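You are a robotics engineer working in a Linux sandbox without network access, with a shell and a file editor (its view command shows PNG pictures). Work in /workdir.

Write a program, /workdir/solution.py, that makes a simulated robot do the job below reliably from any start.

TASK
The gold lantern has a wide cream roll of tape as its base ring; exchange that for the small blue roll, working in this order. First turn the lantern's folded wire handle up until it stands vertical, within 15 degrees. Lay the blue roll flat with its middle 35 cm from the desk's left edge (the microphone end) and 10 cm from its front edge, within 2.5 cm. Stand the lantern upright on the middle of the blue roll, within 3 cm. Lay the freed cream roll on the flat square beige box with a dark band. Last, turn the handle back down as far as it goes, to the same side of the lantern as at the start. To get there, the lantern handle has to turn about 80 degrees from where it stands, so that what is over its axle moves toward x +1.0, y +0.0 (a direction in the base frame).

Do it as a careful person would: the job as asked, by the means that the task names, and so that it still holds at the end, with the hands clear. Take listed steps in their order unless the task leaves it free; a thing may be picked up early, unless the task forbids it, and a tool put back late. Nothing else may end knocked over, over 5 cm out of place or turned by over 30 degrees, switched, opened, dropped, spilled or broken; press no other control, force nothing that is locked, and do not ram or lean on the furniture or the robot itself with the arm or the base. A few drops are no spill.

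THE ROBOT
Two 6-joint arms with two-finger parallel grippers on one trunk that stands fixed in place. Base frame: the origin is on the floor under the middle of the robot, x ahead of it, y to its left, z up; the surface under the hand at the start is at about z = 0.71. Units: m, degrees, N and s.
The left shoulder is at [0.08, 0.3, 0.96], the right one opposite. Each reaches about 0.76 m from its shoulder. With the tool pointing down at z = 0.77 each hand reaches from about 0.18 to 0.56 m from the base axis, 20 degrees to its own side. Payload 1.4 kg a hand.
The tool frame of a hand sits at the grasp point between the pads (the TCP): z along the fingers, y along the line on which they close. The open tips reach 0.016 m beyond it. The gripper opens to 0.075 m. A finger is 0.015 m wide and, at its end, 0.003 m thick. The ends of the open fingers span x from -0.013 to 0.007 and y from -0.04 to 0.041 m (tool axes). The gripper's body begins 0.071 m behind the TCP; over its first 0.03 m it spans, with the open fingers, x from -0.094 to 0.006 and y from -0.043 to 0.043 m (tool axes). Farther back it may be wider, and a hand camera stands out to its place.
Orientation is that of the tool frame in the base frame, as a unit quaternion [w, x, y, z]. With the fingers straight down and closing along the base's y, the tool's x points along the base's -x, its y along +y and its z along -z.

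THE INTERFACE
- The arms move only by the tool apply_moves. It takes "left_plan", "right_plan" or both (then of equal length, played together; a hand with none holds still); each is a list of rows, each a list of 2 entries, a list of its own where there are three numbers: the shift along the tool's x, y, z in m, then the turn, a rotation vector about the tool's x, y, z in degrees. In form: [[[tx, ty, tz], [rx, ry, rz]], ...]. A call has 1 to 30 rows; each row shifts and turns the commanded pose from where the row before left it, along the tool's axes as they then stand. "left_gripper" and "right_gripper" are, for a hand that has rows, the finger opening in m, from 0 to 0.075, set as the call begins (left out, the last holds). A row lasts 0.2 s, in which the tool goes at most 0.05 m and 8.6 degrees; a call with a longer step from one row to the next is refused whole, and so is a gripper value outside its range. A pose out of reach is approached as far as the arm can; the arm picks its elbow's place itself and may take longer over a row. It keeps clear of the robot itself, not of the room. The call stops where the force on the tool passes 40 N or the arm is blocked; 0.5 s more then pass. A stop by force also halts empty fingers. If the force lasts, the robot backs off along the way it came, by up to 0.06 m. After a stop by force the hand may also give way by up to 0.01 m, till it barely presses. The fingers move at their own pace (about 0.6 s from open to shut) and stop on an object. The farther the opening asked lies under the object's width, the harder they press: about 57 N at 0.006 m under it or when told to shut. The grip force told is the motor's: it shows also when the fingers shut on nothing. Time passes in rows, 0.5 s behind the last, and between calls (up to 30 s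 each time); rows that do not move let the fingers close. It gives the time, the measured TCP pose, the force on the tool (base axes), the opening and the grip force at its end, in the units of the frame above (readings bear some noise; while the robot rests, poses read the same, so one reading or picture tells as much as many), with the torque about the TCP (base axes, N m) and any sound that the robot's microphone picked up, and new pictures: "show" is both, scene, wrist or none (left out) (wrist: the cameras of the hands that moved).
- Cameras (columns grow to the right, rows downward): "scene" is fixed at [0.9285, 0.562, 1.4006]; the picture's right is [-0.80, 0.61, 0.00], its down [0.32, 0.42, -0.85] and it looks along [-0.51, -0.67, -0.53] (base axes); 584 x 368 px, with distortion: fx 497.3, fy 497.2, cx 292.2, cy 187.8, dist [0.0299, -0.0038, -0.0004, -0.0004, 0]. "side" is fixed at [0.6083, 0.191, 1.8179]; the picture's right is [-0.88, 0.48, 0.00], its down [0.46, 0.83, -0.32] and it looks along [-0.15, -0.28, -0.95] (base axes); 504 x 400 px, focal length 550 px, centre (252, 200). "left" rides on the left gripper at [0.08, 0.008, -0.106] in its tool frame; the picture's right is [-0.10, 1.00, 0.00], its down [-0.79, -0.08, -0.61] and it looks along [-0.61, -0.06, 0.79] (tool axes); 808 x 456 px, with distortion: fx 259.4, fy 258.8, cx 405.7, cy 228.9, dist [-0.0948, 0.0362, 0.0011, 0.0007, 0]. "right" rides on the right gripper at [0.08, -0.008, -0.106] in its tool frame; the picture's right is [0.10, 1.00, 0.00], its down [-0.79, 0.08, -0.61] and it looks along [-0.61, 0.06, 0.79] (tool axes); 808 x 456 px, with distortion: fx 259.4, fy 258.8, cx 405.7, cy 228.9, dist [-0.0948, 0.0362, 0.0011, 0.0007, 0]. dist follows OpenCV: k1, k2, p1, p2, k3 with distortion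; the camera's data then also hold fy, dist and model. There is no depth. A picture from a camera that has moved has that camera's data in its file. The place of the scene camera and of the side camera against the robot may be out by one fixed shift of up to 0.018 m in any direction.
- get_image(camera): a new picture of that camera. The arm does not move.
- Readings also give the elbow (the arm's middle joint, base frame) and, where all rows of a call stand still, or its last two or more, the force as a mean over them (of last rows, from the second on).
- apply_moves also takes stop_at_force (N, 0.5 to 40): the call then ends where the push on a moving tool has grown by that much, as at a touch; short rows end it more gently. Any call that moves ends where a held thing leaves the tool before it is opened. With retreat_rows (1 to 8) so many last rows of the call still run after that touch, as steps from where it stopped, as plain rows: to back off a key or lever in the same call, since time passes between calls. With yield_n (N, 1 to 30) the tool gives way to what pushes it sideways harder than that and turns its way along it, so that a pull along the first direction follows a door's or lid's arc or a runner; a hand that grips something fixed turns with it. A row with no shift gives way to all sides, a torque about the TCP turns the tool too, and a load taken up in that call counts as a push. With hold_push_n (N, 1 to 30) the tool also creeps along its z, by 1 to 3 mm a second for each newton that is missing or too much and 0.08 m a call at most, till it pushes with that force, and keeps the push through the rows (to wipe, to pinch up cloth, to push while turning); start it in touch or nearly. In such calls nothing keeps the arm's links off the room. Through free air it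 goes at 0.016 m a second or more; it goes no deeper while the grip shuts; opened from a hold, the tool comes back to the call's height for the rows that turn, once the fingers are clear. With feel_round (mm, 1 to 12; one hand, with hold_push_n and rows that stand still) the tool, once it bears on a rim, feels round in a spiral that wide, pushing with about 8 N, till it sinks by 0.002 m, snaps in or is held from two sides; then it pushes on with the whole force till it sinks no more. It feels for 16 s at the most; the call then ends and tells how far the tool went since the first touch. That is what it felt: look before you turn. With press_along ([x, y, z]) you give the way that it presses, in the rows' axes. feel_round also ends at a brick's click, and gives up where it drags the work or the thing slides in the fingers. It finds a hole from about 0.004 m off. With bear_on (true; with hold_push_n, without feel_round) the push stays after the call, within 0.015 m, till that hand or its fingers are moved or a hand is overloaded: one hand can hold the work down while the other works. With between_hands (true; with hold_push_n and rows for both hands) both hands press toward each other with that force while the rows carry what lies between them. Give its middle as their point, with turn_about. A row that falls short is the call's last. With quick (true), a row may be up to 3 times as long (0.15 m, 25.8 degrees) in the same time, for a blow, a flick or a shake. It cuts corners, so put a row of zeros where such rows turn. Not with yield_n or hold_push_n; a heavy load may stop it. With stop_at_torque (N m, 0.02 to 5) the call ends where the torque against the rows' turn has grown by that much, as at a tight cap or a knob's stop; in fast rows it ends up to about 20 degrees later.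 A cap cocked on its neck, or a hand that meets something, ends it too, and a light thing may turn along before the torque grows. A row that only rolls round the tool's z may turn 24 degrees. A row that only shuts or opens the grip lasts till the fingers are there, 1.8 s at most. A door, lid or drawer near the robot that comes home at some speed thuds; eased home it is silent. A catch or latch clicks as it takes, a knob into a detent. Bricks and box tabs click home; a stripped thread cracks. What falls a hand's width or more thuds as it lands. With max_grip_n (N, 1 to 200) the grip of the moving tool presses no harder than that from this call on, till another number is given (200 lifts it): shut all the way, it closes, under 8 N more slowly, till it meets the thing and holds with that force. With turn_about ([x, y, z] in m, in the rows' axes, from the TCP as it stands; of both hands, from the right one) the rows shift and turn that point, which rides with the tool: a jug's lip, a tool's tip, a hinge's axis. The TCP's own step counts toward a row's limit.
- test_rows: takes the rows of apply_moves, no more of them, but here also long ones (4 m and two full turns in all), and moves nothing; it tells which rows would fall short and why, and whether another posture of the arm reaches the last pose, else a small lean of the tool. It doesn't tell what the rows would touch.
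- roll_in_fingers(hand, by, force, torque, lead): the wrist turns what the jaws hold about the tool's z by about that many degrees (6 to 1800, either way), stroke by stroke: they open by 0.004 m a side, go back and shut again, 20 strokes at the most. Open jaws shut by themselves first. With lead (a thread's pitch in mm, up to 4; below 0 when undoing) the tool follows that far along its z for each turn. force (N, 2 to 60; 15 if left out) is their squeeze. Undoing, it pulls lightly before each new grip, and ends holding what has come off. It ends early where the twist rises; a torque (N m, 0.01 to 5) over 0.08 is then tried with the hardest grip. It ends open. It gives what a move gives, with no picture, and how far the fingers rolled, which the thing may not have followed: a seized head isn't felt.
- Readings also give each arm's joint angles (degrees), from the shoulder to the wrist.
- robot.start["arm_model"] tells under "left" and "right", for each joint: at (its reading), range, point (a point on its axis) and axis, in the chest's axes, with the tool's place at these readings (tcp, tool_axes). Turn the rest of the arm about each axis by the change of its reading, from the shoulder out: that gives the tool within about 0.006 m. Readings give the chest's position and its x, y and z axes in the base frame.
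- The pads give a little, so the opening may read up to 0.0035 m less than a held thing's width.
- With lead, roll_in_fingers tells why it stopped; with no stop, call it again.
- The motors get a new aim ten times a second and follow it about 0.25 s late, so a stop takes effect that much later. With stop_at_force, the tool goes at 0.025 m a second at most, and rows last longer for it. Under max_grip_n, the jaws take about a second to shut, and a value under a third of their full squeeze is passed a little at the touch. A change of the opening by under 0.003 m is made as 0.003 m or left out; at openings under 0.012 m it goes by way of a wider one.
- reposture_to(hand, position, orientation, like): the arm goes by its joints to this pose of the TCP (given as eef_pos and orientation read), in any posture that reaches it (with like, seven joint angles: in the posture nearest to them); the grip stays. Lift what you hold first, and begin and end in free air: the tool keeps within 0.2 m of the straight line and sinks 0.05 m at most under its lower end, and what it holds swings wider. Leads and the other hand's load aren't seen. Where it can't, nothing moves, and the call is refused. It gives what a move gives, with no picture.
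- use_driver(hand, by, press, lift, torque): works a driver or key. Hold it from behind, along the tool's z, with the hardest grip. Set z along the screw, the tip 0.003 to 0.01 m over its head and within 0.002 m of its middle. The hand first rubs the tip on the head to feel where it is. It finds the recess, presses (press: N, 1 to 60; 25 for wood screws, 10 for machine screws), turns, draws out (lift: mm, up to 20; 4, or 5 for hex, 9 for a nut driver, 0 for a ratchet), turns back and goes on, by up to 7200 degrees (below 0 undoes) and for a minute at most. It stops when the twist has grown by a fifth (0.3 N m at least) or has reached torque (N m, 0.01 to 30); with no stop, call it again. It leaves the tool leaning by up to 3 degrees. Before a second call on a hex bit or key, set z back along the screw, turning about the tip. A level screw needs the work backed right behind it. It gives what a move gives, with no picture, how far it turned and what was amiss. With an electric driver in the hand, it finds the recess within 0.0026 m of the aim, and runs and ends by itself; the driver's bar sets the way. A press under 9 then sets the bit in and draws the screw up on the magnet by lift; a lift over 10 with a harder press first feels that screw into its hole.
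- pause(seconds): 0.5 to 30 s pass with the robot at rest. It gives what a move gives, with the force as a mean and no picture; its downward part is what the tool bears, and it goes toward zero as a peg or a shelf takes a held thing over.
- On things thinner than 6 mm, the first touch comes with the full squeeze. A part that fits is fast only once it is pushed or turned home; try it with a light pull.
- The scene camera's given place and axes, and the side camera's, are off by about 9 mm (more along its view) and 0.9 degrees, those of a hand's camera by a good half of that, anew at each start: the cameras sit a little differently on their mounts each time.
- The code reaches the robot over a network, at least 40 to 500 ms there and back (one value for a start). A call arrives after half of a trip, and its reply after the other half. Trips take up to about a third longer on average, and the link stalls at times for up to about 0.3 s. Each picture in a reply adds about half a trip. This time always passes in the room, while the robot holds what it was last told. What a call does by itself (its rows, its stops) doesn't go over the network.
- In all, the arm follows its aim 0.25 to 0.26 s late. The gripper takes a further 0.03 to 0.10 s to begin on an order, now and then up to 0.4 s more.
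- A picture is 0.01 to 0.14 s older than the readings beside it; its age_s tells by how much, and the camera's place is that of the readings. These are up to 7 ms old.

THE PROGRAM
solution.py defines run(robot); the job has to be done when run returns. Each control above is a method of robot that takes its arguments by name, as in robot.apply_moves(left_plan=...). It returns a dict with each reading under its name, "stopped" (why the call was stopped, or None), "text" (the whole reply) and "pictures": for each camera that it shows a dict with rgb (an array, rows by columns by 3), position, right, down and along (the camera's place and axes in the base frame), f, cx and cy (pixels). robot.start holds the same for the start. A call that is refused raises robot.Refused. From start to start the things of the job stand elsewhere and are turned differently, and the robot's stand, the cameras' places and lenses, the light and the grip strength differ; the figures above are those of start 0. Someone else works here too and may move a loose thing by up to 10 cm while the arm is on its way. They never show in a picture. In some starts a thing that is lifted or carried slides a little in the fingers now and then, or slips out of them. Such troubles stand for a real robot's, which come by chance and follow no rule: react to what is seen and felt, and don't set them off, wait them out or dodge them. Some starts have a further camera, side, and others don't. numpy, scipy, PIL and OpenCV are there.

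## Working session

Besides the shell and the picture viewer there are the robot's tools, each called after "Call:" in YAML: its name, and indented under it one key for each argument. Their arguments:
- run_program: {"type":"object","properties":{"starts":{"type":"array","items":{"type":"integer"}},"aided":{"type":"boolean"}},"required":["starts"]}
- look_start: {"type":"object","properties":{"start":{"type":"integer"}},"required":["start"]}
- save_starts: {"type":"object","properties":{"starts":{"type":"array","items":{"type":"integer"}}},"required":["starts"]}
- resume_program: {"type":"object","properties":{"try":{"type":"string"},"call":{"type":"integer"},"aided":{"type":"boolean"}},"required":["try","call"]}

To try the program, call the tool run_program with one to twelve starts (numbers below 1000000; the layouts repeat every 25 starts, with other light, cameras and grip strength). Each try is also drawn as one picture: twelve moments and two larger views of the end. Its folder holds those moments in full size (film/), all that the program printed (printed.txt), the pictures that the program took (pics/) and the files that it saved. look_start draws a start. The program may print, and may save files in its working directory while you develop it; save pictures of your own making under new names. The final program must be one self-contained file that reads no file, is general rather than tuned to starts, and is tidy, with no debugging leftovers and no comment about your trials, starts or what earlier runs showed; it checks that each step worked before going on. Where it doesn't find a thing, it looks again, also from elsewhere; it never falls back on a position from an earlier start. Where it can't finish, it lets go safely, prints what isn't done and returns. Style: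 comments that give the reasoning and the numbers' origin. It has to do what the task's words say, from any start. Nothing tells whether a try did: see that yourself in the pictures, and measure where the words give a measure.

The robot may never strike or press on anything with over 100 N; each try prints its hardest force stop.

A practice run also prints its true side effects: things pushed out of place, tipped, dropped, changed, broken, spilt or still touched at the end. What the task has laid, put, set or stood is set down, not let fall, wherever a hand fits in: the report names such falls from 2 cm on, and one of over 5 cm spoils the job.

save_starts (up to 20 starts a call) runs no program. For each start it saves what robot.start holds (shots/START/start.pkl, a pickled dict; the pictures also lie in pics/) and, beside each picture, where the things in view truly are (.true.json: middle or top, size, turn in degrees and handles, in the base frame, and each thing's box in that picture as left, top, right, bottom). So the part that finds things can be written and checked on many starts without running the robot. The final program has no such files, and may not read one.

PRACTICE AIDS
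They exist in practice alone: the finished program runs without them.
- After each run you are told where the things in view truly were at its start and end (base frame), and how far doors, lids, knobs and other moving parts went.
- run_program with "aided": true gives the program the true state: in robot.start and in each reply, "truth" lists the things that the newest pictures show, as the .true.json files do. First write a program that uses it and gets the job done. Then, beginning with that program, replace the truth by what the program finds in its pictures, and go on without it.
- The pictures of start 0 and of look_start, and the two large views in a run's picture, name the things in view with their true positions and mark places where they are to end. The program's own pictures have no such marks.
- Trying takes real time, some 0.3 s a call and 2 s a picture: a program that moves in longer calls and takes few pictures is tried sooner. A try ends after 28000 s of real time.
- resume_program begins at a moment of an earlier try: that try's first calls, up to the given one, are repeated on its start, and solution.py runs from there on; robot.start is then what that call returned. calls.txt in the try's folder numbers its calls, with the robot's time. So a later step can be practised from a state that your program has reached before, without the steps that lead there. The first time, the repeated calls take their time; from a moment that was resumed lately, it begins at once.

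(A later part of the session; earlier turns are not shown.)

```bash
cd /workdir && cat dev/build.sh && md5sum solution.py dev/final_v1.py && wc -l src/*.py && cat src/p4.py
```

```text
#!/bin/bash
cd /workdir
if [ "$1" = final ]; then cat src/p?.py > solution.py; else (cat src/p?.py; echo "FAKE='${2:-}'"; cat dev/hooks.py) > solution.py; fi
python3 -c "import ast;ast.parse(open('solution.py').read())" && wc -l solution.py
6259e935d6645a53709fa8cb72b391e9  solution.py
ff8c34bb8c4ea01256440d5b77c43269  dev/final_v1.py
  153 src/p1.py
  252 src/p2.py
  340 src/p3.py
  583 src/p4.py
 1328 total
# ---------------------------------------------------------------- the job

# What is to be kept clear of on this desk, from its front left corner.
FIXTURES = np.array([
    rod([.085, -.277, .128], [.185, -.095, .183], .033),    # microphone
    post([.035, -.098, 0], .115, .035),                     # its clamp
    rod([.035, -.098, .09], [.27, -.068, .118], .022),      # its arm
    rod([.26, -.068, .14], [.175, -.113, .19], .035),       # its forearm
    post([.21, .055, 0], .19, .09),                         # headset
    post([.321, -.324, 0], .172, .042),                     # tumbler
    rod([.372, -.57, .115], [.372, -.41, .115], .042),      # phone
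    rod([.40, -.90, .11], [.40, -.59, .11], .075),          # small screen
    rod([.44, -.60, 0], [1.0, -.60, 0], 2),                 # large screen and all behind it
    post([.207, -1.0, 0], .048, .06),                       # trackball
    post([.089, -1.02, 0], .025, .055)])                    # palm pad

WORK_AREA = np.array([-0.01, 0.34, -0.62, 0.30])
SIZES = {"blue": (BLUE_HEIGHT, BLUE_RADIUS), "cream": (CREAM_HEIGHT, CREAM_RADIUS),
         "box": (BOX_HEIGHT, 1.2 * BOX_HALF), "lantern": (DISH_HEIGHT, DISH_RADIUS)}
LANTERN_WEIGHT = 4.5        # N, as the arm's sag tells it
WIRE_GAP, CAGE_GAP = 0.045, 0.014
WIRE_SEAT = np.array([-0.004, 0, -0.005])   # the wire's place between the fingers, tool axes
# A load's foot goes this high: the lantern clears the cream roll, a roll clears the box even
# if it has slid down to the fingertips, and nothing that slips out falls far.
CARRY_HEIGHT = 0.042
UPRIGHT = 5.0               # an upright lantern measures under 2 degrees, one on an edge over 10
ATTEMPTS = 5


def apart(one, other):
    return np.linalg.norm((one - other)[:2])


def around(point, reach):
    return np.repeat(point[:2], 2) + reach * np.array([-1, 1, -1, 1])


def yaw_of(frame):
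    return np.degrees(np.arctan2(frame[1, 0], frame[0, 0]))


def lean_of(frame):
    return np.degrees(np.arccos(min(frame[2, 2], 1)))


def doubt_of(lantern):
    """One view places a leaning lantern about three times worse than an upright one."""
    return 3 if lean_of(lantern) > UPRIGHT else 1


def astride(lantern, angle, spot, skew, tilt, heading):
    """The tool's pose with the wire between its fingers, `spot` degrees round the bend from
    its top, and with the pads turned by `skew` out of the loop's plane."""
    point = vector(0, -HANDLE_HALF * np.sin(np.radians(spot)),
                   HANDLE_LENGTH - HANDLE_BEND * (1 - np.cos(np.radians(spot))))
    rotation = turn("X", spot) @ facing(heading, tilt, -np.sign(heading) * skew)
    handle = lantern @ pose(AXLE_HEIGHT * UP, turn("Y", -angle))
    return handle @ pose(point, rotation) @ pose(-WIRE_SEAT)


def backed(tool, distance=0.055):
    return tool @ pose(-distance * UP)


class Job:
    def __init__(self, robot):
        self.robot = robot
        self.right, self.left = Arm(robot, "right"), Arm(robot, "left")
        self.arm = self.right       # the one at work; the other waits at home
        self.left_edge = None       # the desk's
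        self.goal = None            # the blue roll's
        self.places = {}            # the pose of the middle of each thing's foot
        self.handle = None          # its angle, positive to the side where it lay at first

    def at(self, name):
        return self.places[name][:3, 3]

    def other(self, arm):
        return self.left if arm is self.right else self.right

    # Getting about.

    def obstacles(self, arm, without=()):
        found = [*(FIXTURES + np.eye(8)[1] * self.left_edge), *self.other(arm).at_home()[1]]
        found += [post(self.at(name), *SIZES[name]) for name in self.places if name not in without]
        if "lantern" in self.places and "lantern" not in without:
            foot = self.at("lantern")
            found += [post(foot * [1, 1, 0], foot[2] + DISH_HEIGHT + 0.003, CREAM_RADIUS),
                      post(foot, RING_HEIGHT + 0.008, RING_RADIUS + 0.002)]
            if "handle" not in without:
                wire = place(self.places["lantern"], handle_points(self.handle, 7))
                found += [rod(*ends, 0.006) for ends in pieces(wire[[0, *range(3, 10), -1]])]
        return found

    def travel(self, goal, without=(), cargo=(), step=0.03):
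        arm = self.arm
        way, room = arm.route(goal, self.obstacles(arm, without), arm.grip, cargo)
        if room.min() < min(TIGHT, room[0] - TIGHT):
            raise Trouble("no clear way for the hand")
        return arm.follow(way[1:], step)

    def go_home(self):
        self.travel(self.arm.at_home()[0])

    def best_arm(self, plan):
        """Stay with the arm at work, unless it is cramped and the other has more room.
        plan(arm) gives the room and the way to do a thing; this gives the way."""
        room, way = plan(self.arm)
        if room < 0.012 and plan(self.other(self.arm))[0] > max(room + 0.006, TIGHT):
            self.go_home()
            self.arm = self.other(self.arm)
            for heading in (-30, 0, 30):    # a few views set its model right
                self.look_at(self.at("lantern"), 0.36, heading, 15)
            room, way = plan(self.arm)
        if room < TIGHT:
            raise Trouble("neither hand has room for it")
        return way

    def look_at(self, target, distance, heading, tilt):
        """Look from as near to this direction as there is room for.  The target is put 17
        degrees over the picture's middle, clear of the fingers."""
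        arm = self.arm
        headings, tilts, leans, distances = grid(np.arange(-120, 121, 15), (0, 15, 30, 45),
                                                 (-30, -15, 0, 15, 30), (1, 1.25, 1.5))
        rotations = facing(headings, tilts, leans)
        sight = arm.mount[:3, :3] @ [0, -0.29, 0.96]
        aimed = arm.mount[:3, 3] + distance * distances[:, None] * sight
        tools = pose(target - (rotations @ aimed[..., None])[..., 0], rotations)
        turned = np.degrees(Rotation.from_matrix(rotations @ facing(heading, tilt).T).magnitude())
        scores = (np.minimum(arm.room(tools, self.obstacles(arm), OPEN), COMFORT)
                  - 0.0002 * turned - 0.015 * distances)
        arm.grip = OPEN
        self.travel(tools[scores.argmax()])
        return arm.look()

    # Finding things.

    def survey(self):
        """Raise both hands over everything, and get the bearings of the mat and the desk.
        Until the mat is found, places are in the base frame, with z from the desk top."""
        right, left = self.right, self.left
        for arm, over in ((left, [0.30, 0.42, 0.34]), (right, [0.34, -0.22, 0.32])):
            arm.assume_mat(np.zeros(3))
            arm.follow([pose([*arm.tool[:2, 3], 0.32], facing(0, 15)), pose(over, facing(0, 20))])
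            arm.home = arm.joints
        for y, heading in ((-0.10, 35), (-0.35, -25), (-0.22, 0), (None, None)):
            if right.find_mat():
                break
            if y is None:
                raise Trouble("the desk mat is not to be seen")
            right.assume_mat(np.zeros(3))
            right.follow([pose([0.32, y, 0.34], facing(heading, 15))])
        for name in ("lantern", "blue", "box"):
            self.spot(name, right.picture)
        left.errors[:4], left.doubt[:4, :4] = right.errors[:4], right.doubt[:4, :4]
        self.find_left_edge()
        self.goal = np.array([DESK_FRONT + GOAL_FROM_FRONT, self.left_edge - GOAL_FROM_LEFT, 0])

    def find_left_edge(self):
        """Look down at the desk's front edge, from where both the mat and the corner show."""
        arm, outline, rows, score = self.left, corner_outline(), [], 0
        for y in (0.25, 0.32, 0.20, 0.40):
            arm.follow(glide(arm.tool, pose([-0.03, y, 0.32], facing(0, 10)), 4)[1:])
            picture = arm.look()
            if picture.mat_support < 45:    # half the usual: the camera's place is in doubt
                continue
            scores, places = picture.search(picture.light, outline, (-0.008, 0.008, 0.15, 0.9))
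            rows.append(maximum_filter1d(scores[0].max(0), 3))
            # Other things pass for the corner in one view; they shift from view to view.
            mean = gaussian_filter1d(np.mean(np.sort(rows, 0)[-2:], 0), 1.5)
            edge, score = places[0, 0, mean.argmax(), 1], mean.max()
            if len(rows) > 1 and score > 0.75:
                break
        arm.follow(glide(arm.tool, arm.at_home()[0], 4)[1:])
        if score < 0.5:
            raise Trouble("the desk's left edge is not to be seen")
        # Blur moves the edges of the bright desk into the dark, on the mat's side and this.
        self.left_edge = edge - 0.005

    def spot(self, name, picture):
        """Find a thing in the newest picture and note its place; tells whether it was there."""
        if name == "lantern":
            return self.spot_lantern(picture)
        return self.spot_box(picture) if name == "box" else self.spot_roll(name, picture)

    def spot_roll(self, name, picture, foot=None):
        """With a foot given, only near that place.  A roll scores over 0.5, other things on
        the desk up to 0.4."""
        channel, outline = ((picture.blue, blue_outline()) if name == "blue"
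                            else (picture.light, cream_outline()))
        area, z = (WORK_AREA, 0.008) if foot is None else (around(foot, 0.025), foot[2])
        (x, y, _), score = best_place(*picture.search(channel, outline + z * UP, area))
        if score < (0.46 if foot is None else 0.4):
            return False
        if foot is None and name == "cream":
            # Its size in the picture tells whether it lies on the box; blur adds 4 mm.
            change, _ = self.arm.measure(picture, channel, lambda c: outline + [x, y, z] + c,
                                         [0.01] * 3, 15, least=np.inf)
            z = MAT_TOP + BOX_HEIGHT * (z + change[2] - 0.004 > MAT_TOP + 0.6 * BOX_HEIGHT)
        elif foot is None:
            on_box = "box" in self.places and apart(self.at("box"), [x, y, 0]) < BOX_HALF
            z = MAT_TOP * (y < 0) + BOX_HEIGHT * on_box
        foot = np.array([x, y, z])
        if name == "blue":
            outline = blue_outline(picture.camera[:3, 3] - foot)
        change, _ = self.arm.measure(picture, channel, lambda c: outline + foot + [*c, 0],
                                     [0.01, 0.01], 15, least=0.2)
        self.places[name] = pose(foot + [*change, 0])
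        return True

    def spot_box(self, picture, area=WORK_AREA, least=0.5):
        """The beige part of its lid is bright, and the band beside it is bluish.  It scores
        0.55 to 0.8, the trackball up to 0.44."""
        lift, band, yaws = MAT_TOP * UP, BOX_HALF - BOX_BAND, np.arange(0, 360, 6)
        lid, strip = lid_outline(-BOX_HALF, band), lid_outline(band, BOX_HALF)
        scores, places = picture.search(picture.light, lid + lift, area, yaws, 0.003)
        banded, _ = picture.search(picture.blue, strip + lift, area, yaws, 0.003)
        (x, y, yaw), score = best_place(0.6 * scores + 0.4 * banded, places)
        if score < least:
            return False

        def frame(change):
            return pose(lift + [x + change[0], y + change[1], 0], turn("Z", yaw + change[2]))

        change, _ = self.arm.measure(picture, picture.light, lambda c: place(frame(c), lid),
                                     [0.01, 0.01, 3], 15, least=0.2)
        self.places["box"] = frame(change)
        return True

    def spot_glow(self, picture):
        """The lantern's place, the height it stands at and its lean, or None.  Its ring and its
        bulb together score over 0.5, other things up to 0.42."""
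        lift, bulb_height, maps = 0.02 * UP, (BULB_LOW + BULB_HIGH) / 2, []
        for outline in (circle(RING_RADIUS, RING_HEIGHT), circle(BULB_RADIUS + 0.001, bulb_height)):
            scores, places = picture.search(picture.light, outline + lift, WORK_AREA)
            maps.append((scores + picture.search(-picture.gold, outline + lift, WORK_AREA)[0]) / 4)
        ring, bulb = maps
        # After a slip it may lean on a roll, by up to 20 degrees: the ring is then 33 mm aside.
        (middle, score), axis = best_place(ring + bulb, places), UP
        askew, askew_score = best_place(maximum_filter(ring, 33) + bulb, places)
        leans = askew_score > score + 0.08
        if leans:
            top, _ = best_place(ring - (abs(places - askew).max(-1) > 0.033), places)
            middle, score = askew, askew_score
            axis = UP + (top - askew) / (RING_HEIGHT - bulb_height)
        if score < 0.48:
            return None
        foot = middle + lift + bulb_height * (UP - axis)
        stance = pose(foot, spin(np.degrees(np.cross(UP, axis))))
        glow = glow_outline((np.linalg.inv(stance) @ picture.camera)[:3, 3])[:, ::-1]
        spread = [0.01, 0.01, 0.004, 4, 4, 0] if leans else [0.01, 0.01, 0.012, 0, 0, 0]
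        change, _ = self.arm.measure(picture, picture.gold,
                                     lambda c: place(stance @ twist(c), glow), spread, 15)
        return stance @ twist(change)

    def spot_lantern(self, picture):
        """Find the glow, and then the yaw and the handle's angle that put the wire on gold."""
        stance, known = self.spot_glow(picture), "lantern" in self.places
        if stance is None:
            return False
        yaws, angles = np.arange(-90, 90, 3.0), np.arange(-86, 87, 2.0)
        # Seen edge on, the loop fits nearly as well turned; favour the yaw that it had.
        bias = 0.002 * abs(yaws[:, None]) * known
        if known:
            yaws += yaw_of(self.places["lantern"])
        scores = search_handle(picture, stance, yaws, angles) - bias
        if scores.max() < 0.27:
            return False
        yaw, angle = yaws[scores.argmax() // len(angles)], angles[scores.argmax() % len(angles)]
        if not known and angle < 0:
            yaw, angle = yaw + 180, -angle
        sway = doubt_of(stance)
        return self.track_lantern(picture, stance @ pose(rotation=turn("Z", yaw)), angle,
                                  [0.004, 0.004, 0.003, sway, sway, 3, 4])

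    def track_lantern(self, picture, lantern, angle, spread, pivot=0.0):
        """Fit glow and wire, with this much doubt in x, y, z, three turns and the angle.  The
        turns are about a point at the height `pivot`."""
        eye = (np.linalg.inv(lantern) @ picture.camera)[:3, 3]
        glow = glow_outline(eye)[:, ::-1]

        def frame(change):
            return lantern @ pose(pivot * UP) @ twist(change[:6]) @ pose(-pivot * UP)
< truncated line 296 >
        def outline(change):
            return place(frame(change), np.vstack([glow, handle_outline(angle + change[6], eye)]))

        change, support = self.arm.measure(picture, picture.gold, outline, spread, 35, least=0.15)
        if support.mean() >= 0.15:
            self.places["lantern"], self.handle = frame(change), angle + change[6]
        return support.mean() >= 0.15

    def find(self, name):
        """Look where the thing was last seen, then from other sides, then over the whole desk."""
        views = []
        if name in self.places and name == "lantern":
            headings = (60, 30, 0) if self.handle > 40 else (30, 0, 60)
            views = [(self.at(name) + [-0.03, 0, 0.08], 0.30, heading, 20) for heading in headings]
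        elif name in self.places:
            views = [(self.at(name), 0.30, heading, 15) for heading in (0, 50, -40)]
        views += [(np.array([0.12, y, 0]), 0.42, heading, 15)
                  for heading in (0, 50) for y in (-0.2, -0.4, 0.0)]
        for view in views:
            if self.spot(name, self.look_at(*view)):
                return
        raise Trouble(f"the {name} is not to be seen")

    # The handle.

    def choose_wire_grip(self, lanterns, angles, spots, skews, weight=0.0):
        """The way to take the wire that leaves the most room all along.  The pads should face
        the way the wire goes; a folded handle can only be had from above, with them skewed."""
        spot, folded, upright, tilt, heading = grid(
            spots, (-55, -45, -35), skews, range(-30, 61, 15), (90, -90))

        def grips(lantern, angle, i=slice(None)):
            skew = upright[i] + (folded[i] - upright[i]) * angle / HANDLE_STOP
            return astride(lantern, angle, spot[i], skew, tilt[i], heading[i])

        def plan(arm):
            tools = [grips(*pair) for pair in zip(lanterns, angles)]
            tools += [backed(tools[0]), backed(tools[-1])]
            room = arm.room(np.array(tools), self.obstacles(arm, ("handle",)), WIRE_GAP,
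                            weight=weight).min(0)
            best = np.argmax(np.minimum(room, COMFORT) - 0.00015 * (
                abs(spot) + 1.5 * abs(tilt) + abs(folded + 35) + abs(upright - skews[0]) / 2))
            return room[best], lambda lantern, angle: grips(lantern, angle, best)

        return self.best_arm(plan)

    def reach_wire(self, grip):
        """Bring the fingers astride the wire, looking again on the way in."""
        arm = self.arm
        arm.find_fingers()
        arm.grip = WIRE_GAP
        self.travel(backed(grip(self.places["lantern"], self.handle)))
        spread = np.array([0.002, 0.002, 0.001, 0.3, 0.3, 2, 2]) * doubt_of(self.places["lantern"])
        for distance in (0.025, 0):
            if not (self.track_lantern(arm.look(), self.places["lantern"], self.handle, spread)
                    and arm.move(backed(grip(self.places["lantern"], self.handle), distance))):
                self.let_go_of_wire()
                return False
        return True

    def let_go_of_wire(self):
        self.arm.set_grip(WIRE_GAP)
        self.arm.follow([backed(self.arm.tool)], 0.012)

    def swing_handle(self, end):
        """Lead the wire along its arc between fingers that do not quite close on it, so that
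        a millimetre's error does not drag the lantern."""
        grip = self.choose_wire_grip([self.places["lantern"]] * 5, np.linspace(self.handle, end, 5),
                                     (0, 30, 60, -30, -60), (30, 0, 15, 45))
        if not self.reach_wire(grip):
            return
        arm = self.arm
        arm.set_grip(CAGE_GAP)
        lantern, start = self.places["lantern"], self.handle
        # The wire trails by its play in the fingers, so they go a little past its stop.
        beyond = end + np.sign(end - start) * (1.5 if end else 0.0)
        for leg in pieces(np.linspace(start, beyond, int(abs(beyond - start) / 15) + 2)):
            arm.follow([grip(lantern, angle) for angle in np.linspace(*leg, 5)[1:]], 0.008)
        arm.follow([grip(lantern, beyond)], 0.004)
        arm.follow([grip(lantern, end)], 0.004)
        self.handle = end
        self.let_go_of_wire()

    def turn_handle(self, end, within):
        for _ in range(ATTEMPTS):
            self.find("lantern")
            if abs(self.handle - end) < within:
                return
            self.swing_handle(end)
        raise Trouble("the handle does not follow")

    # Carrying.

    def carry(self, name, put, target, weight=0.0):
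        """Lift what the fingers hold to the carrying height, level, and take it to above the
        target, where the tool's pose is `put`.  Tells whether it is still held."""
        arm, (height, radius), start = self.arm, SIZES[name], self.places[name]
        hold, held = np.linalg.inv(start) @ arm.tool, arm.gap
        rim = circle(radius - height / 2, height / 2)[::4, 0]
        cargo = vector(*place(np.linalg.inv(hold), rim).T, height / 2)
        lifted = pose([*start[:2, 3], CARRY_HEIGHT], turn("Z", yaw_of(start))) @ hold
        low_things = [other for other in self.places if other == name or other != "lantern"]
        going = (arm.move(lifted, 0.008, 0.004, weight)
                 and self.travel(raised(put, CARRY_HEIGHT - target[2]), low_things, cargo, 0.01))
        self.places[name] = arm.tool @ np.linalg.inv(hold)
        return going and arm.gap > held - 0.003

    def choose_roll_grip(self, name, target, width, opening, leeway):
        """The tool's pose for taking a roll, from its middle, and the pose for putting it down.
        Where the arm hardly reaches the target, the roll may stop short of it by `leeway`."""
        height, radius = SIZES[name]
        walls = [0] if name == "blue" else [-1, 1]
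        tilts, sides, headings = np.meshgrid(np.arange(15, 66, 5), walls, np.arange(-120, 121, 10),
                                             indexing="ij")
        rotations = facing(headings, tilts)
        seat = vector(0, sides * (radius - width / 2), 0.007)
        level = height * np.interp(tilts, [35, 55], [0.5, 0.8])    # a flat hand needs more room
        grips = pose(vector(0, 0, level) - (rotations @ seat[..., None])[..., 0], rotations)

        def plan(arm):
            """Tilt and side stay; the heading may change on the way, as the roll is round."""
            obstacles = self.obstacles(arm, (name,) if name == "blue" else (name, "box"))

            def room_at(foot):
                tools = np.array([pose(foot + lift * UP) @ grips for lift in (0, 0.06)])
                return np.minimum(arm.room(tools, obstacles, opening).min(0), COMFORT)

            nearer = place(arm.base(arm.errors), SHOULDER[None] * [1, arm.side, 1])[0] - target
            nearer *= np.array([1, 1, 0]) / np.hypot(*nearer[:2])
            here = room_at(self.at(name))
            before, after = headings[..., None], headings[..., None, :]
            for short in np.unique(np.linspace(0, leeway, 3)):
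                there = room_at(target + short * nearer)
                room = np.minimum(here[..., None], there[..., None, :])
                scores = (room + 0.2 * (here[..., None] + there[..., None, :])
                          - 0.0002 * abs(tilts - 35)[..., None]
                          - 0.00004 * (abs(before - after) + abs(before) + abs(after)))
                scores[room < room.max() - 0.004] = -np.inf
                best = tilt, side, first, last = np.unravel_index(scores.argmax(), scores.shape)
                if room[best] > 0.01:
                    break
            return room[best], (grips[tilt, side, first],
                                pose(target + short * nearer) @ grips[tilt, side, last])

        return self.best_arm(plan)

    def move_roll(self, name, target, leeway=0.0):
        """One try at taking a roll to a place."""
        # The blue roll goes between the fingers whole; the cream one is taken by its wall.
        width = 2 * BLUE_RADIUS if name == "blue" else CREAM_RADIUS - CREAM_HOLE
        opening = min(width + 0.03, OPEN)
        take, put = self.choose_roll_grip(name, target, width, opening, leeway)
        arm = self.arm
        arm.find_fingers()
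        arm.grip = opening
        self.travel(raised(pose(self.at(name)) @ take, 0.07))
        # Look again on the way in, in case it has been moved.  The camera of a flat hand soon
        # comes too low to see the roll's top.
        for lift in (0.035, 0.012):
            high = (arm.tool @ arm.mount)[2, 3] > self.at(name)[2] + SIZES[name][0] + 0.022
            if high and not self.spot_roll(name, arm.look(), self.at(name)):
                arm.follow([raised(arm.tool, 0.04)], 0.012)
                return
            arm.move(raised(pose(self.at(name)) @ take, lift))
        arm.move(pose(self.at(name)) @ take, 0.006, 0.003)
        arm.set_grip(0)
        if abs(arm.gap - width) < 0.006 and self.carry(name, put, target):
            arm.look()
            arm.move(raised(put, 0.024), within=0.003)
            arm.set_down(put)
            self.places[name] = pose(target)
        arm.set_grip(opening)
        arm.follow([raised(arm.tool, 0.06)], 0.012)

    def move_lantern(self, roll):
        """One try at taking the lantern by its handle onto a roll."""
        # Square to the desk, the handle would pass the microphone's tip by 8 mm; turned by
        # 20 degrees and set 4 mm to the right, it has over 20.
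        start, target = self.places["lantern"], self.at(roll) + [0, -0.004, SIZES[roll][0]]
        end = pose(target, turn("Z", 20 + 180 * round((yaw_of(start) - 20) / 180)))
        # The fingers come nearly level, so that one passes under the wire and bears it.
        grip = self.choose_wire_grip([start, raised(start, 0.02), raised(end, 0.03), end],
                                     [self.handle] * 4, (0,), (72, 60), LANTERN_WEIGHT)
        if not self.reach_wire(grip):
            return
        arm = self.arm
        arm.set_grip(0)
        if (abs(arm.gap - 2 * WIRE_RADIUS) < 0.003
                and self.carry("lantern", grip(end, self.handle), target, LANTERN_WEIGHT)):
            # The grip twists it a little and it may slide, so see how it hangs.
            for height in (0.016, 0.012):
                self.track_lantern(arm.look(), self.places["lantern"], self.handle,
                                   [0.003, 0.004, 0.003, 4, 4, 5, 2], AXLE_HEIGHT + HANDLE_LENGTH)
                hold = np.linalg.inv(self.places["lantern"]) @ arm.tool
                arm.move(raised(end @ hold, height), 0.004, 0.003)
                self.places["lantern"] = arm.tool @ np.linalg.inv(hold)
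            arm.set_down(end @ hold)
            self.places["lantern"] = end
        self.let_go_of_wire()

    # The five steps.  Each looks first, and ends only when a look has shown it done.

    def raise_handle(self):
        self.turn_handle(0, 6)
        self.places["cream"] = pose(self.at("lantern") * [1, 1, 0] + MAT_TOP * UP)

    def lay_blue(self):
        for _ in range(ATTEMPTS):
            self.find("blue")
            if apart(self.at("blue"), self.goal) < 0.013:
                return
            self.move_roll("blue", self.goal)
        raise Trouble("the blue roll does not get to its place")

    def stands_on(self, roll, within):
        return (apart(self.at("lantern"), self.at(roll)) < within
                and lean_of(self.places["lantern"]) < UPRIGHT)

    def blue_has_moved(self):
        return self.spot("blue", self.arm.picture) and apart(self.at("blue"), self.goal) > 0.02

    def stand_lantern(self):
        for _ in range(ATTEMPTS):
            self.turn_handle(0, 8)
            # The dish hides the roll, so it is the lantern's height that shows it to be there.
            there = self.stands_on("blue", 0.016)
            if there and self.at("lantern")[2] > 0.6 * BLUE_HEIGHT:
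                return
            if self.blue_has_moved():
                if not self.stands_on("cream", 0.03):
                    self.move_lantern("cream")      # out of the roll's way
                self.lay_blue()
            elif there:
                return
            else:
                self.move_lantern("blue")
        raise Trouble("the lantern does not get onto the blue roll")

    def lay_cream(self):
        for _ in range(ATTEMPTS):
            self.find("cream")
            foot, seen = self.at("cream"), False
            if "box" in self.places and apart(foot, self.at("box")) < 0.1:
                # Should the box have been moved, enough of it shows from under the roll.
                picture = self.arm.picture
                picture.hide(foot + np.vstack([circle(CREAM_RADIUS + 0.002, z)[:, 0]
                                               for z in (0, CREAM_HEIGHT)]))
                seen = self.spot_box(picture, around(foot, 0.11), 0.34)
                if foot[2] > MAT_TOP and apart(foot, self.at("box")) < 0.027:
                    return
            if not seen and foot[2] == MAT_TOP:
                self.find("box")
            self.move_roll("cream", self.at("box") + BOX_HEIGHT * UP, 0.02)
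        raise Trouble("the cream roll does not get onto the box")

    def fold_handle(self):
        for _ in range(ATTEMPTS):
            self.turn_handle(HANDLE_STOP, 3.5)
            if self.stands_on("blue", 0.025):
                return
            self.stand_lantern()
        raise Trouble("the lantern does not stay on the blue roll")

    def get_clear(self):
        """Set down what is held, and take the hand out of the way as far as there is room."""
        arm = self.arm
        try:
            if arm.grip == 0:
                arm.set_down(raised(arm.tool, -0.008))
            if arm.grip < WIRE_GAP:
                arm.set_grip(min(arm.gap + 0.03, OPEN))
                arm.follow([backed(arm.tool)], 0.012)
            if self.left_edge is not None:
                self.go_home()
        except (Trouble, self.robot.Refused) as trouble:
            print(f"The hand stays where it is: {trouble}.")


def run(robot):
    job = Job(robot)
    steps = [(job.survey, "find the desk's edges"),
             (job.raise_handle, "turn the handle up"),
             (job.lay_blue, "lay the blue roll in its place"),
             (job.stand_lantern, "stand the lantern on the blue roll"),
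             (job.lay_cream, "lay the cream roll on the box"),
             (job.fold_handle, "turn the handle back down")]
    # Each step begins with a look, so after a trouble it can be taken up again.
    troubles = 0
    while steps and troubles < 3:
        try:
            steps[0][0]()
            steps.pop(0)
        except (Trouble, robot.Refused, np.linalg.LinAlgError) as trouble:
            print(f"Trouble: {trouble}.")
            troubles += 1
            job.get_clear()
    job.get_clear()
    if steps:
        print("Not done: " + "; ".join(words for _, words in steps) + ".")
```

```bash
cd /workdir && cat src/p1.py src/p2.py
```

```text
"""Swap the lantern's cream base ring for the blue roll.

The arms' readings are off by up to 7 degrees, so everything is measured with the hand
cameras.  The dark desk mat is the landmark: its outline tells in each picture where the
camera really is, and that in turn corrects a running model of the arm.

All places are in the mat's frame: origin on the desk top at the mat's front left corner,
x to the back, y to the left, z up.  Units are metres and degrees.
"""
import cv2
import numpy as np
from scipy.ndimage import gaussian_filter1d, maximum_filter, maximum_filter1d
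from scipy.spatial.transform import Rotation

# From the task.
DESK_HEIGHT = 0.71
GOAL_FROM_LEFT, GOAL_FROM_FRONT = 0.35, 0.10
HANDLE_STOP = 80.0
OPEN = 0.075

# Sizes of the things, as measured.
MAT_DEPTH, MAT_WIDTH, MAT_TOP = 0.342, 0.70, 0.003
DESK_FRONT = -0.002     # the mat lies along the desk's front edge
BLUE_RADIUS, BLUE_CORE, BLUE_HEIGHT = 0.031, 0.019, 0.019
CREAM_RADIUS, CREAM_HOLE, CREAM_HEIGHT = 0.056, 0.038, 0.025
BOX_HALF, BOX_BAND, BOX_HEIGHT = 0.055, 0.033, 0.014
# The lantern, with heights over its foot: a dish, the bulb on it, a glowing ring on top.
DISH_RADIUS, DISH_HEIGHT = 0.052, 0.031
BULB_RADIUS, BULB_LOW, BULB_HIGH = 0.0205, 0.034, 0.052
RING_RADIUS, RING_HEIGHT = 0.0268, 0.134
AXLE_HEIGHT = 0.033
HANDLE_LENGTH, HANDLE_HALF, HANDLE_BEND, WIRE_RADIUS = 0.160, 0.0545, 0.059, 0.003

# The arm, from robot.start["arm_model"].  Its joints are taken in the order azimuth,
# shoulder, elbow, wrist pitch, wrist yaw, roll.
SHOULDER, SHOULDER_OFFSET = np.array([0.06, 0.3, 0.96]), 0.02
UPPER_ARM, FOREARM, WRIST, ELBOW_BEND = 0.264, 0.2522, 0.0739, 13.75
HAND = np.array([0.0439, 0.0, 0.1664])
JOINT_LOW = np.array([-130.0, -88.0, 20.0, -88.0, -88.0, -118.0])
JOINT_HIGH = np.array([130.0, 118.0, 175.0, 88.0, 88.0, 118.0])
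# How far each soft joint comes to rest from its aim, fitted to the readings: a part that is
# always there, a part against the way it last moved, and its give for each N m of load.
SAG = np.array([0.15, 0.2, 1.3, -0.7, -0.15, 0.2])
FRICTION = np.array([0.15, 0.6, 0.45, 0.25, 0.35, 0.3])
GIVE = np.array([0.0, 0.75, 1.5, 4.0, 5.5, 5.5])

UP = np.array([0.0, 0.0, 1.0])


class Trouble(Exception):
    """A step could not be done."""


# ---------------------------------------------------------------- poses and kinematics
# A pose is a 4 x 4 matrix.  These functions also take whole stacks of poses or angles.

def pose(position=(0, 0, 0), rotation=np.eye(3)):
    position, rotation = np.asarray(position, float), np.asarray(rotation, float)
    result = np.zeros(np.broadcast_shapes(position.shape[:-1], rotation.shape[:-2]) + (4, 4))
    result[..., :3, :3], result[..., :3, 3], result[..., 3, 3] = rotation, position, 1
    return result


def vector(*parts):
    return np.stack(np.broadcast_arrays(*parts), -1).astype(float)


def grid(*values):
    return [axis.ravel() for axis in np.meshgrid(*values, indexing="ij")]


def turn(axes, *angles):
    """Turns about the moving axes named, one after the other."""
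    result = np.eye(3)
    for axis, angle in zip(axes, angles):
        i = "XYZ".index(axis)
        j, k = (i + 1) % 3, (i + 2) % 3
        cos, sin = np.cos(np.radians(angle)), np.sin(np.radians(angle))
        step = np.zeros(np.shape(angle) + (3, 3))
        step[..., i, i], step[..., j, j], step[..., k, k] = 1, cos, cos
        step[..., k, j], step[..., j, k] = sin, -sin
        result = result @ step
    return result


def spin(rotvec):
    rotvec = np.asarray(rotvec, float)
    matrices = Rotation.from_rotvec(rotvec.reshape(-1, 3), degrees=True).as_matrix()
    return matrices.reshape(rotvec.shape + (3,))


def twist(six):
    """The pose for a shift and a rotation vector."""
    return pose(six[..., :3], spin(six[..., 3:]))


def between(start, end):
    """The shift and rotation vector, in start's axes, that lead to end."""
    step = np.linalg.inv(start) @ end
    return np.r_[step[:3, 3], Rotation.from_matrix(step[:3, :3]).as_rotvec(degrees=True)]


def place(frame, points):
    """Points given in a frame, as seen from outside it."""
    return points @ frame[..., :3, :3].swapaxes(-1, -2) + frame[..., None, :3, 3]


def raised(frame, height):
    return pose(height * UP) @ frame


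def facing(heading, tilt=0.0, lean=0.0):
    """A tool orientation.  From straight down, with the camera looking along the heading,
    tilt swings the fingers ahead and lean swings them to the left."""
    return turn("ZXY", heading, lean, 180.0 - np.asarray(tilt))


def forward(joints, side):
    """The tool's pose in the base frame, and the places of the elbow, the wrist, the
    knuckle and the motor that stands out from it."""
    azimuth, shoulder, elbow, pitch, yaw, roll = np.moveaxis(joints, -1, 0)
    outward = turn("Z", azimuth)[..., 0]
    point = SHOULDER * [1, side, 1] + SHOULDER_OFFSET * outward
    points = []
    for length, angle in ((UPPER_ARM, shoulder), (FOREARM, shoulder + elbow - ELBOW_BEND),
                          (WRIST, shoulder + elbow + pitch)):
        angle = np.radians(angle)[..., None]
        point = point + length * (np.sin(angle) * outward + np.cos(angle) * UP)
        points.append(point)
    knuckle = turn("ZY", azimuth, shoulder + elbow + pitch)
    points.append(point - 0.06 * knuckle[..., 0])
    rotation = knuckle @ turn("XZ", yaw, roll)
    return pose(point + rotation @ HAND, rotation), np.stack(points, -2)


def inverse(tool, side):
    """The joint angles for a tool pose.  Out of reach, the elbow comes out under its limit."""
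    rotation = tool[..., :3, :3]
    x, y, z = np.moveaxis(tool[..., :3, 3] - rotation @ HAND - SHOULDER * [1, side, 1], -1, 0)
    azimuth = np.arctan2(y, x)
    local = turn("Z", -np.degrees(azimuth)) @ rotation
    hand = np.arctan2(local[..., 0, 2], local[..., 2, 2]) % (2 * np.pi)
    yaw = -np.arcsin(np.clip(local[..., 1, 2], -1, 1))
    roll = np.arctan2(local[..., 1, 0], local[..., 1, 1])
    out, up = np.hypot(x, y) - SHOULDER_OFFSET - WRIST * np.sin(hand), z - WRIST * np.cos(hand)
    cosine = (out**2 + up**2 - UPPER_ARM**2 - FOREARM**2) / (2 * UPPER_ARM * FOREARM)
    bend = np.arccos(np.clip(cosine, -1, 1)) - np.maximum(cosine - 1, 0)
    shoulder = np.arctan2(out, up) - np.arctan2(FOREARM * np.sin(bend),
                                                UPPER_ARM + FOREARM * np.cos(bend))
    elbow = bend + np.radians(ELBOW_BEND)
    return np.degrees(vector(azimuth, shoulder, elbow, hand - shoulder - elbow, yaw, roll))


# ---------------------------------------------------------------- outlines
# An outline is an array of short pieces, each with two ends, that run with the brighter
# side on their left as the camera sees them.

def pieces(points):
    return np.stack([points[:-1], points[1:]], 1)


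def line(start, end, step=0.012):
    count = max(1, round(np.linalg.norm(np.subtract(end, start)) / step))
    return pieces(np.linspace(start, end, count + 1))


def circle(radius, z, start=0, end=360):
    angles = np.radians(np.linspace(start, end, round(abs(end - start) / 12) + 1))
    return pieces(vector(radius * np.cos(angles), radius * np.sin(angles), z))


def barrel(radius, low, high, eye):
    """An upright cylinder from above: the near half of its foot, the far half of its top."""
    near = np.degrees(np.arctan2(eye[1], eye[0]))
    return np.vstack([circle(radius, low, near - 90, near + 90),
                      circle(radius, high, near + 90, near + 270)])


def mat_outline():
    """The mat's sides, short of their round corners, and the desk's front edge beside it."""
    back, right, z, corner = MAT_DEPTH, -MAT_WIDTH, MAT_TOP / 2, 0.015
    return np.vstack([line([0, right + corner, z], [0, -corner, z]),
                      line([corner, 0, z], [back - corner, 0, z], 0.008),
                      line([back, -corner, z], [back, right + corner, z]),
                      line([back - corner, right, z], [corner, right, z]),
                      line([DESK_FRONT, 0.28, 0], [DESK_FRONT, 0.01, 0])])


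def corner_outline():
    """The desk's front left corner, which is rounded, and what shows of its left edge."""
    radius = 0.035
    return np.vstack([line([0.14, 0, 0], [radius, 0, 0], 0.005),
                      circle(radius, 0, 90, 180) + [radius, -radius, 0]])


def blue_outline(eye=None):
    """With no eye given, only the top face."""
    outer = (circle(BLUE_RADIUS, BLUE_HEIGHT) if eye is None
             else barrel(BLUE_RADIUS, 0, BLUE_HEIGHT, eye))
    return np.vstack([outer, circle(BLUE_CORE, BLUE_HEIGHT, 360, 0)])


def cream_outline(eye=None):
    """The top face, which is brighter than the walls."""
    return np.vstack([circle(CREAM_RADIUS, CREAM_HEIGHT), circle(CREAM_HOLE, CREAM_HEIGHT, 360, 0)])


def lid_outline(start, end):
    """A strip of the box's lid, between two values of x."""
    half = BOX_HALF
    corners = vector([start, end, end, start, start], [-half, -half, half, half, -half], BOX_HEIGHT)
    return np.vstack([line(*side, 0.007) for side in pieces(corners)])


def glow_outline(eye):
    """The lantern's bulb, and its ring round the dial."""
    ring, bulb = circle(RING_RADIUS, RING_HEIGHT), barrel(BULB_RADIUS, BULB_LOW, BULB_HIGH, eye)
    return np.vstack([ring, bulb]) if eye[2] > RING_HEIGHT + 0.04 else bulb


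def handle_points(angle, count=25):
    """The wire's middle line in the lantern's frame; a positive angle folds it toward -x."""
    bend, straight = np.linspace(0, np.pi, count), HANDLE_LENGTH - HANDLE_BEND
    legs = np.linspace(0.015, straight, count // 2, endpoint=False)
    out = np.r_[legs, straight + HANDLE_BEND * np.sin(bend), legs[::-1]]
    side = HANDLE_HALF * np.r_[np.ones_like(legs), np.cos(bend), -np.ones_like(legs)]
    angle = np.radians(angle)[..., None]
    return vector(-out * np.sin(angle), side, AXLE_HEIGHT + out * np.cos(angle))


def handle_outline(angle, eye):
    wire = pieces(handle_points(angle))
    left = np.cross(eye - wire, (wire[:, 1] - wire[:, 0])[:, None])
    radius = WIRE_RADIUS + 0.004 * np.linalg.norm(eye - wire, axis=-1)    # blur adds a pixel
    left *= (radius / np.linalg.norm(left, axis=-1))[..., None]
    return np.vstack([wire - left, (wire + left)[:, ::-1]])


def finger_outline():
    """Both open fingers as the hand's camera sees them, in tool axes (fitted to pictures)."""
    outer = [[.0067, .0602, -.0639], [.0094, .0582, -.0539], [.0077, .0584, -.0480],
             [.0078, .0438, -.0134], [.0074, .0386, .0165]]
    tip = [[.0064, .0407, .0147], [.0063, .0380, .0149]]
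    inner = [[-.0004, .0363, .0133], [-.0167, .0365, -.0045], [-.0441, .0384, -.0351]]
    finger = np.vstack([line(start, end, 0.0035) for part in (outer, tip, inner)
                        for start, end in zip(part, part[1:])])
    return np.vstack([finger[:, ::-1], finger * [1, -1, 1]])


# ---------------------------------------------------------------- pictures

def sample(image, pixels):
    """The image's values at these pixels; NaN outside it."""
    pixels = np.clip(pixels, -9, 9999).astype(np.float32)
    return cv2.remap(image, pixels[..., 0], pixels[..., 1], cv2.INTER_LINEAR,
                     borderMode=cv2.BORDER_CONSTANT, borderValue=np.nan)


def given_pose(data):
    """A camera's pose in the base frame, as the robot tells it."""
    axes = np.transpose([data["right"], data["down"], data["along"]])
    return pose(data["position"], Rotation.from_matrix(axes).as_matrix())


class Picture:
    """A picture and its camera's pose.  Its channels are logarithms, so that an edge is as
    strong in any light and under any colour cast; the offsets calm the grain in the dark."""

    def __init__(self, data, camera):
        self.focal = np.array([data["f"], data.get("fy", data["f"])])
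        self.centre = np.array([data["cx"], data["cy"]])
        self.distortion = data.get("dist", np.zeros(5))
        self.camera = camera
        self.mat_support = 0.0      # how much of the mat's outline bears that pose out
        rgb = cv2.GaussianBlur(data["rgb"].astype(np.float32), (0, 0), 0.8) + 12
        red, green, blue = cv2.split(np.log(rgb))
        self.light, self.blue = np.log(rgb.mean(2)), blue - red
        # Closing small dark gaps fills in the white glints on the gold wire.
        self.gold = cv2.morphologyEx(2 * red - 1.45 * green - 0.5 * blue, cv2.MORPH_CLOSE,
                                     cv2.getStructuringElement(cv2.MORPH_ELLIPSE, (5, 5)))

    def pixels(self, points, camera=None):
        camera = self.camera if camera is None else camera
        local = (points - camera[:3, 3]) @ camera[:3, :3]
        depth = np.maximum(local[..., 2], 1e-3)
        x, y = local[..., 0] / depth, local[..., 1] / depth
        k1, k2, p1, p2, _ = self.distortion
        square = np.minimum(x * x + y * y, 6)   # the lens model holds no farther out
        radial = 1 + k1 * square + k2 * square**2
        return self.centre + self.focal * vector(
            x * radial + 2 * p1 * x * y + p2 * (square + 2 * x * x),
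            y * radial + p1 * (square + 2 * y * y) + 2 * p2 * x * y)

    def hide(self, points):
        """Blank what lies behind the hull of these points."""
        hull = cv2.convexHull(self.pixels(points).astype(np.int32))
        for channel in (self.light, self.blue, self.gold):
            cv2.fillConvexPoly(channel, hull, np.nan)

    def search(self, channel, outline, area, yaws=(0,), cell=0.002):
        """How well an outline fits, from -1 to 1, for each yaw and each place in an area
        (x from, x to, y from, y to).  Gives the scores and their (x, y, yaw)."""
        pad = int(np.linalg.norm(outline[..., :2], axis=-1).max() / cell) + 2
        xs, ys = (low + cell * np.arange(-pad, round((high - low) / cell) + pad)
                  for low, high in np.reshape(area, (2, 2)))
        scores = np.zeros((len(yaws), len(xs), len(ys)), np.float32)
        for z in np.unique(outline[:, 0, 2]):
            # The picture as seen from straight above, were all of it at this height.
            top = sample(channel, self.pixels(vector(xs[:, None], ys, z)))
            slope = np.nan_to_num(np.gradient(top))
            slope /= np.hypot(np.hypot(*slope), 0.06)
            slope = [cv2.GaussianBlur(part, (0, 0), 1.0) for part in slope]
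            for score, yaw in zip(scores, yaws):
                level = outline[outline[:, 0, 2] == z] @ turn("Z", yaw).T
                left = np.cross(UP, level[:, 1] - level[:, 0])
                left /= np.linalg.norm(left, axis=1)[:, None] * len(outline)
                cells = np.rint(level.mean(1)[:, :2] / cell).astype(int) + pad
                for part, weight in zip(slope, left.T):
                    kernel = np.zeros((2 * pad + 1, 2 * pad + 1), np.float32)
                    np.add.at(kernel, tuple(cells.T), weight)
                    score += cv2.filter2D(part, -1, kernel)
        places = vector(xs[pad:-pad, None], ys[pad:-pad], np.array(yaws)[:, None, None])
        return scores[:, pad:-pad, pad:-pad], places


def search_handle(picture, stance, yaws, angles):
    """For each yaw of the lantern and each angle of its handle, how well the wire lies on a
    gold streak, up to 1."""
    frames = stance @ pose(rotation=turn("Z", yaws[:, None]))
    points = place(frames, handle_points(angles)).reshape(len(yaws) * len(angles), -1, 3)
    pixels = picture.pixels(points)
    left = np.gradient(pixels, axis=1)[..., ::-1] * [1, -1]
    distance = np.linalg.norm(points - picture.camera[:3, 3], axis=-1, keepdims=True)
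    left *= ((3 + 2 * WIRE_RADIUS * picture.focal[0] / distance)
             / (np.linalg.norm(left, axis=-1, keepdims=True) + 1e-9))
    gold = cv2.GaussianBlur(picture.gold, (0, 0), 1.2)
    beside = np.maximum(sample(gold, pixels + left), sample(gold, pixels - left))
    streak = np.nan_to_num(sample(gold, pixels) - beside)
    return np.clip(streak / 0.2, -0.3, 1).mean(1).reshape(len(yaws), len(angles))


def best_place(scores, places):
    return places.reshape(-1, 3)[scores.argmax()], scores.max()


def fit_edges(image, pixels, first, reach):
    """Pull an outline onto an image's edges.  pixels(x) draws it for the unknowns x, each
    expected at 0 +- 1; edges are sought up to `reach` pixels from where the first guess has
    them.  Gives x, its covariance, and how well each piece in view is borne out, from 0 to 1."""
    count = len(first)

    def across(x, reach):
        """The rise in brightness across each piece, and how the unknowns move the piece."""
        ends = pixels(x)
        along = ends[:, 1] - ends[:, 0]
        length = np.linalg.norm(along, axis=1)[:, None] + 1e-9
        left = along[:, ::-1] * [1, -1] / length
        offsets = left[:, None] * np.arange(-reach - 1, reach + 2)[:, None]
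        profile = np.mean([sample(image, (ends[:, 0] + share * along)[:, None] + offsets)
                           for share in (1 / 6, 3 / 6, 5 / 6)], 0)
        rise = np.maximum(np.nan_to_num(profile[:, 2:] - profile[:, :-2]), 0) * (length < 60)
        motion = [((pixels(x + 0.01 * unit) - ends).mean(1) * left).sum(1) / 0.01
                  for unit in np.eye(count)]
        return rise, np.transpose(motion)

    def trust(rise):
        return rise**2 / (rise**2 + 0.12**2)

    # First try many random guesses against blurred edges, and breed the best with less blur.
    random = np.random.default_rng(0)
    rise, motion = across(first, reach)
    seen = rise.max(1) > 0
    rise, motion = trust(rise[seen]), motion[seen]
    guesses = np.vstack([first, random.normal(size=(3000, count)) * 1.2])
    for blur in (6, 4, 3, 2, 1.5, 1, 0.7):
        wide = gaussian_filter1d(maximum_filter1d(rise, 2 * int(blur) + 1), blur / 2 + 0.3)
        wide[:, [0, -1]] = 0
        shifts = np.clip(np.rint((guesses - first) @ motion.T) + reach, 0, 2 * reach).astype(int)
        scores = wide[np.arange(len(wide)), shifts].sum(1) - (guesses**2).sum(1) / 2
        guesses = guesses[np.argsort(-scores)[:30]]
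        stiffness = motion.T @ motion * count / (len(motion) + 1) / blur**2 + np.eye(count)
        spread = np.linalg.inv(np.linalg.cholesky(4 * stiffness))
        children = np.repeat(guesses, 40, 0) + random.normal(size=(1200, count)) @ spread
        guesses = np.vstack([guesses, children])
    x = guesses[0]

    # Then least squares on the nearest edge of each piece, with outliers weighed down.
    for near in (5, 4, 3, 3):
        rise, motion = across(x, near)
        offsets = np.arange(-near, near + 1)
        peak = np.clip((rise * np.exp(-0.5 * (offsets / (near - 1))**2)).argmax(1), 1, 2 * near - 1)
        before, top, after = (rise[np.arange(len(rise)), peak + i] for i in (-1, 0, 1))
        curve = np.minimum(before - 2 * top + after, -1e-6)
        wanted = offsets[peak] + np.clip((before - after) / curve / 2, -1, 1)
        quality = trust(top) * (top >= np.maximum(before, after))
        step = np.zeros(count)
        for scale in (3, 2, 1.5, 1, 1, 1):
            support = quality / (1 + ((wanted - motion @ step) / scale)**2)**2
            stiffness = motion.T @ (motion * support[:, None]) + np.eye(count)
            step = np.linalg.solve(stiffness, motion.T @ (support * wanted) - x)
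        x = x + step
    in_view = np.isfinite(sample(image, pixels(x))).all(1)
    return x, np.linalg.inv(stiffness), support[in_view]
```

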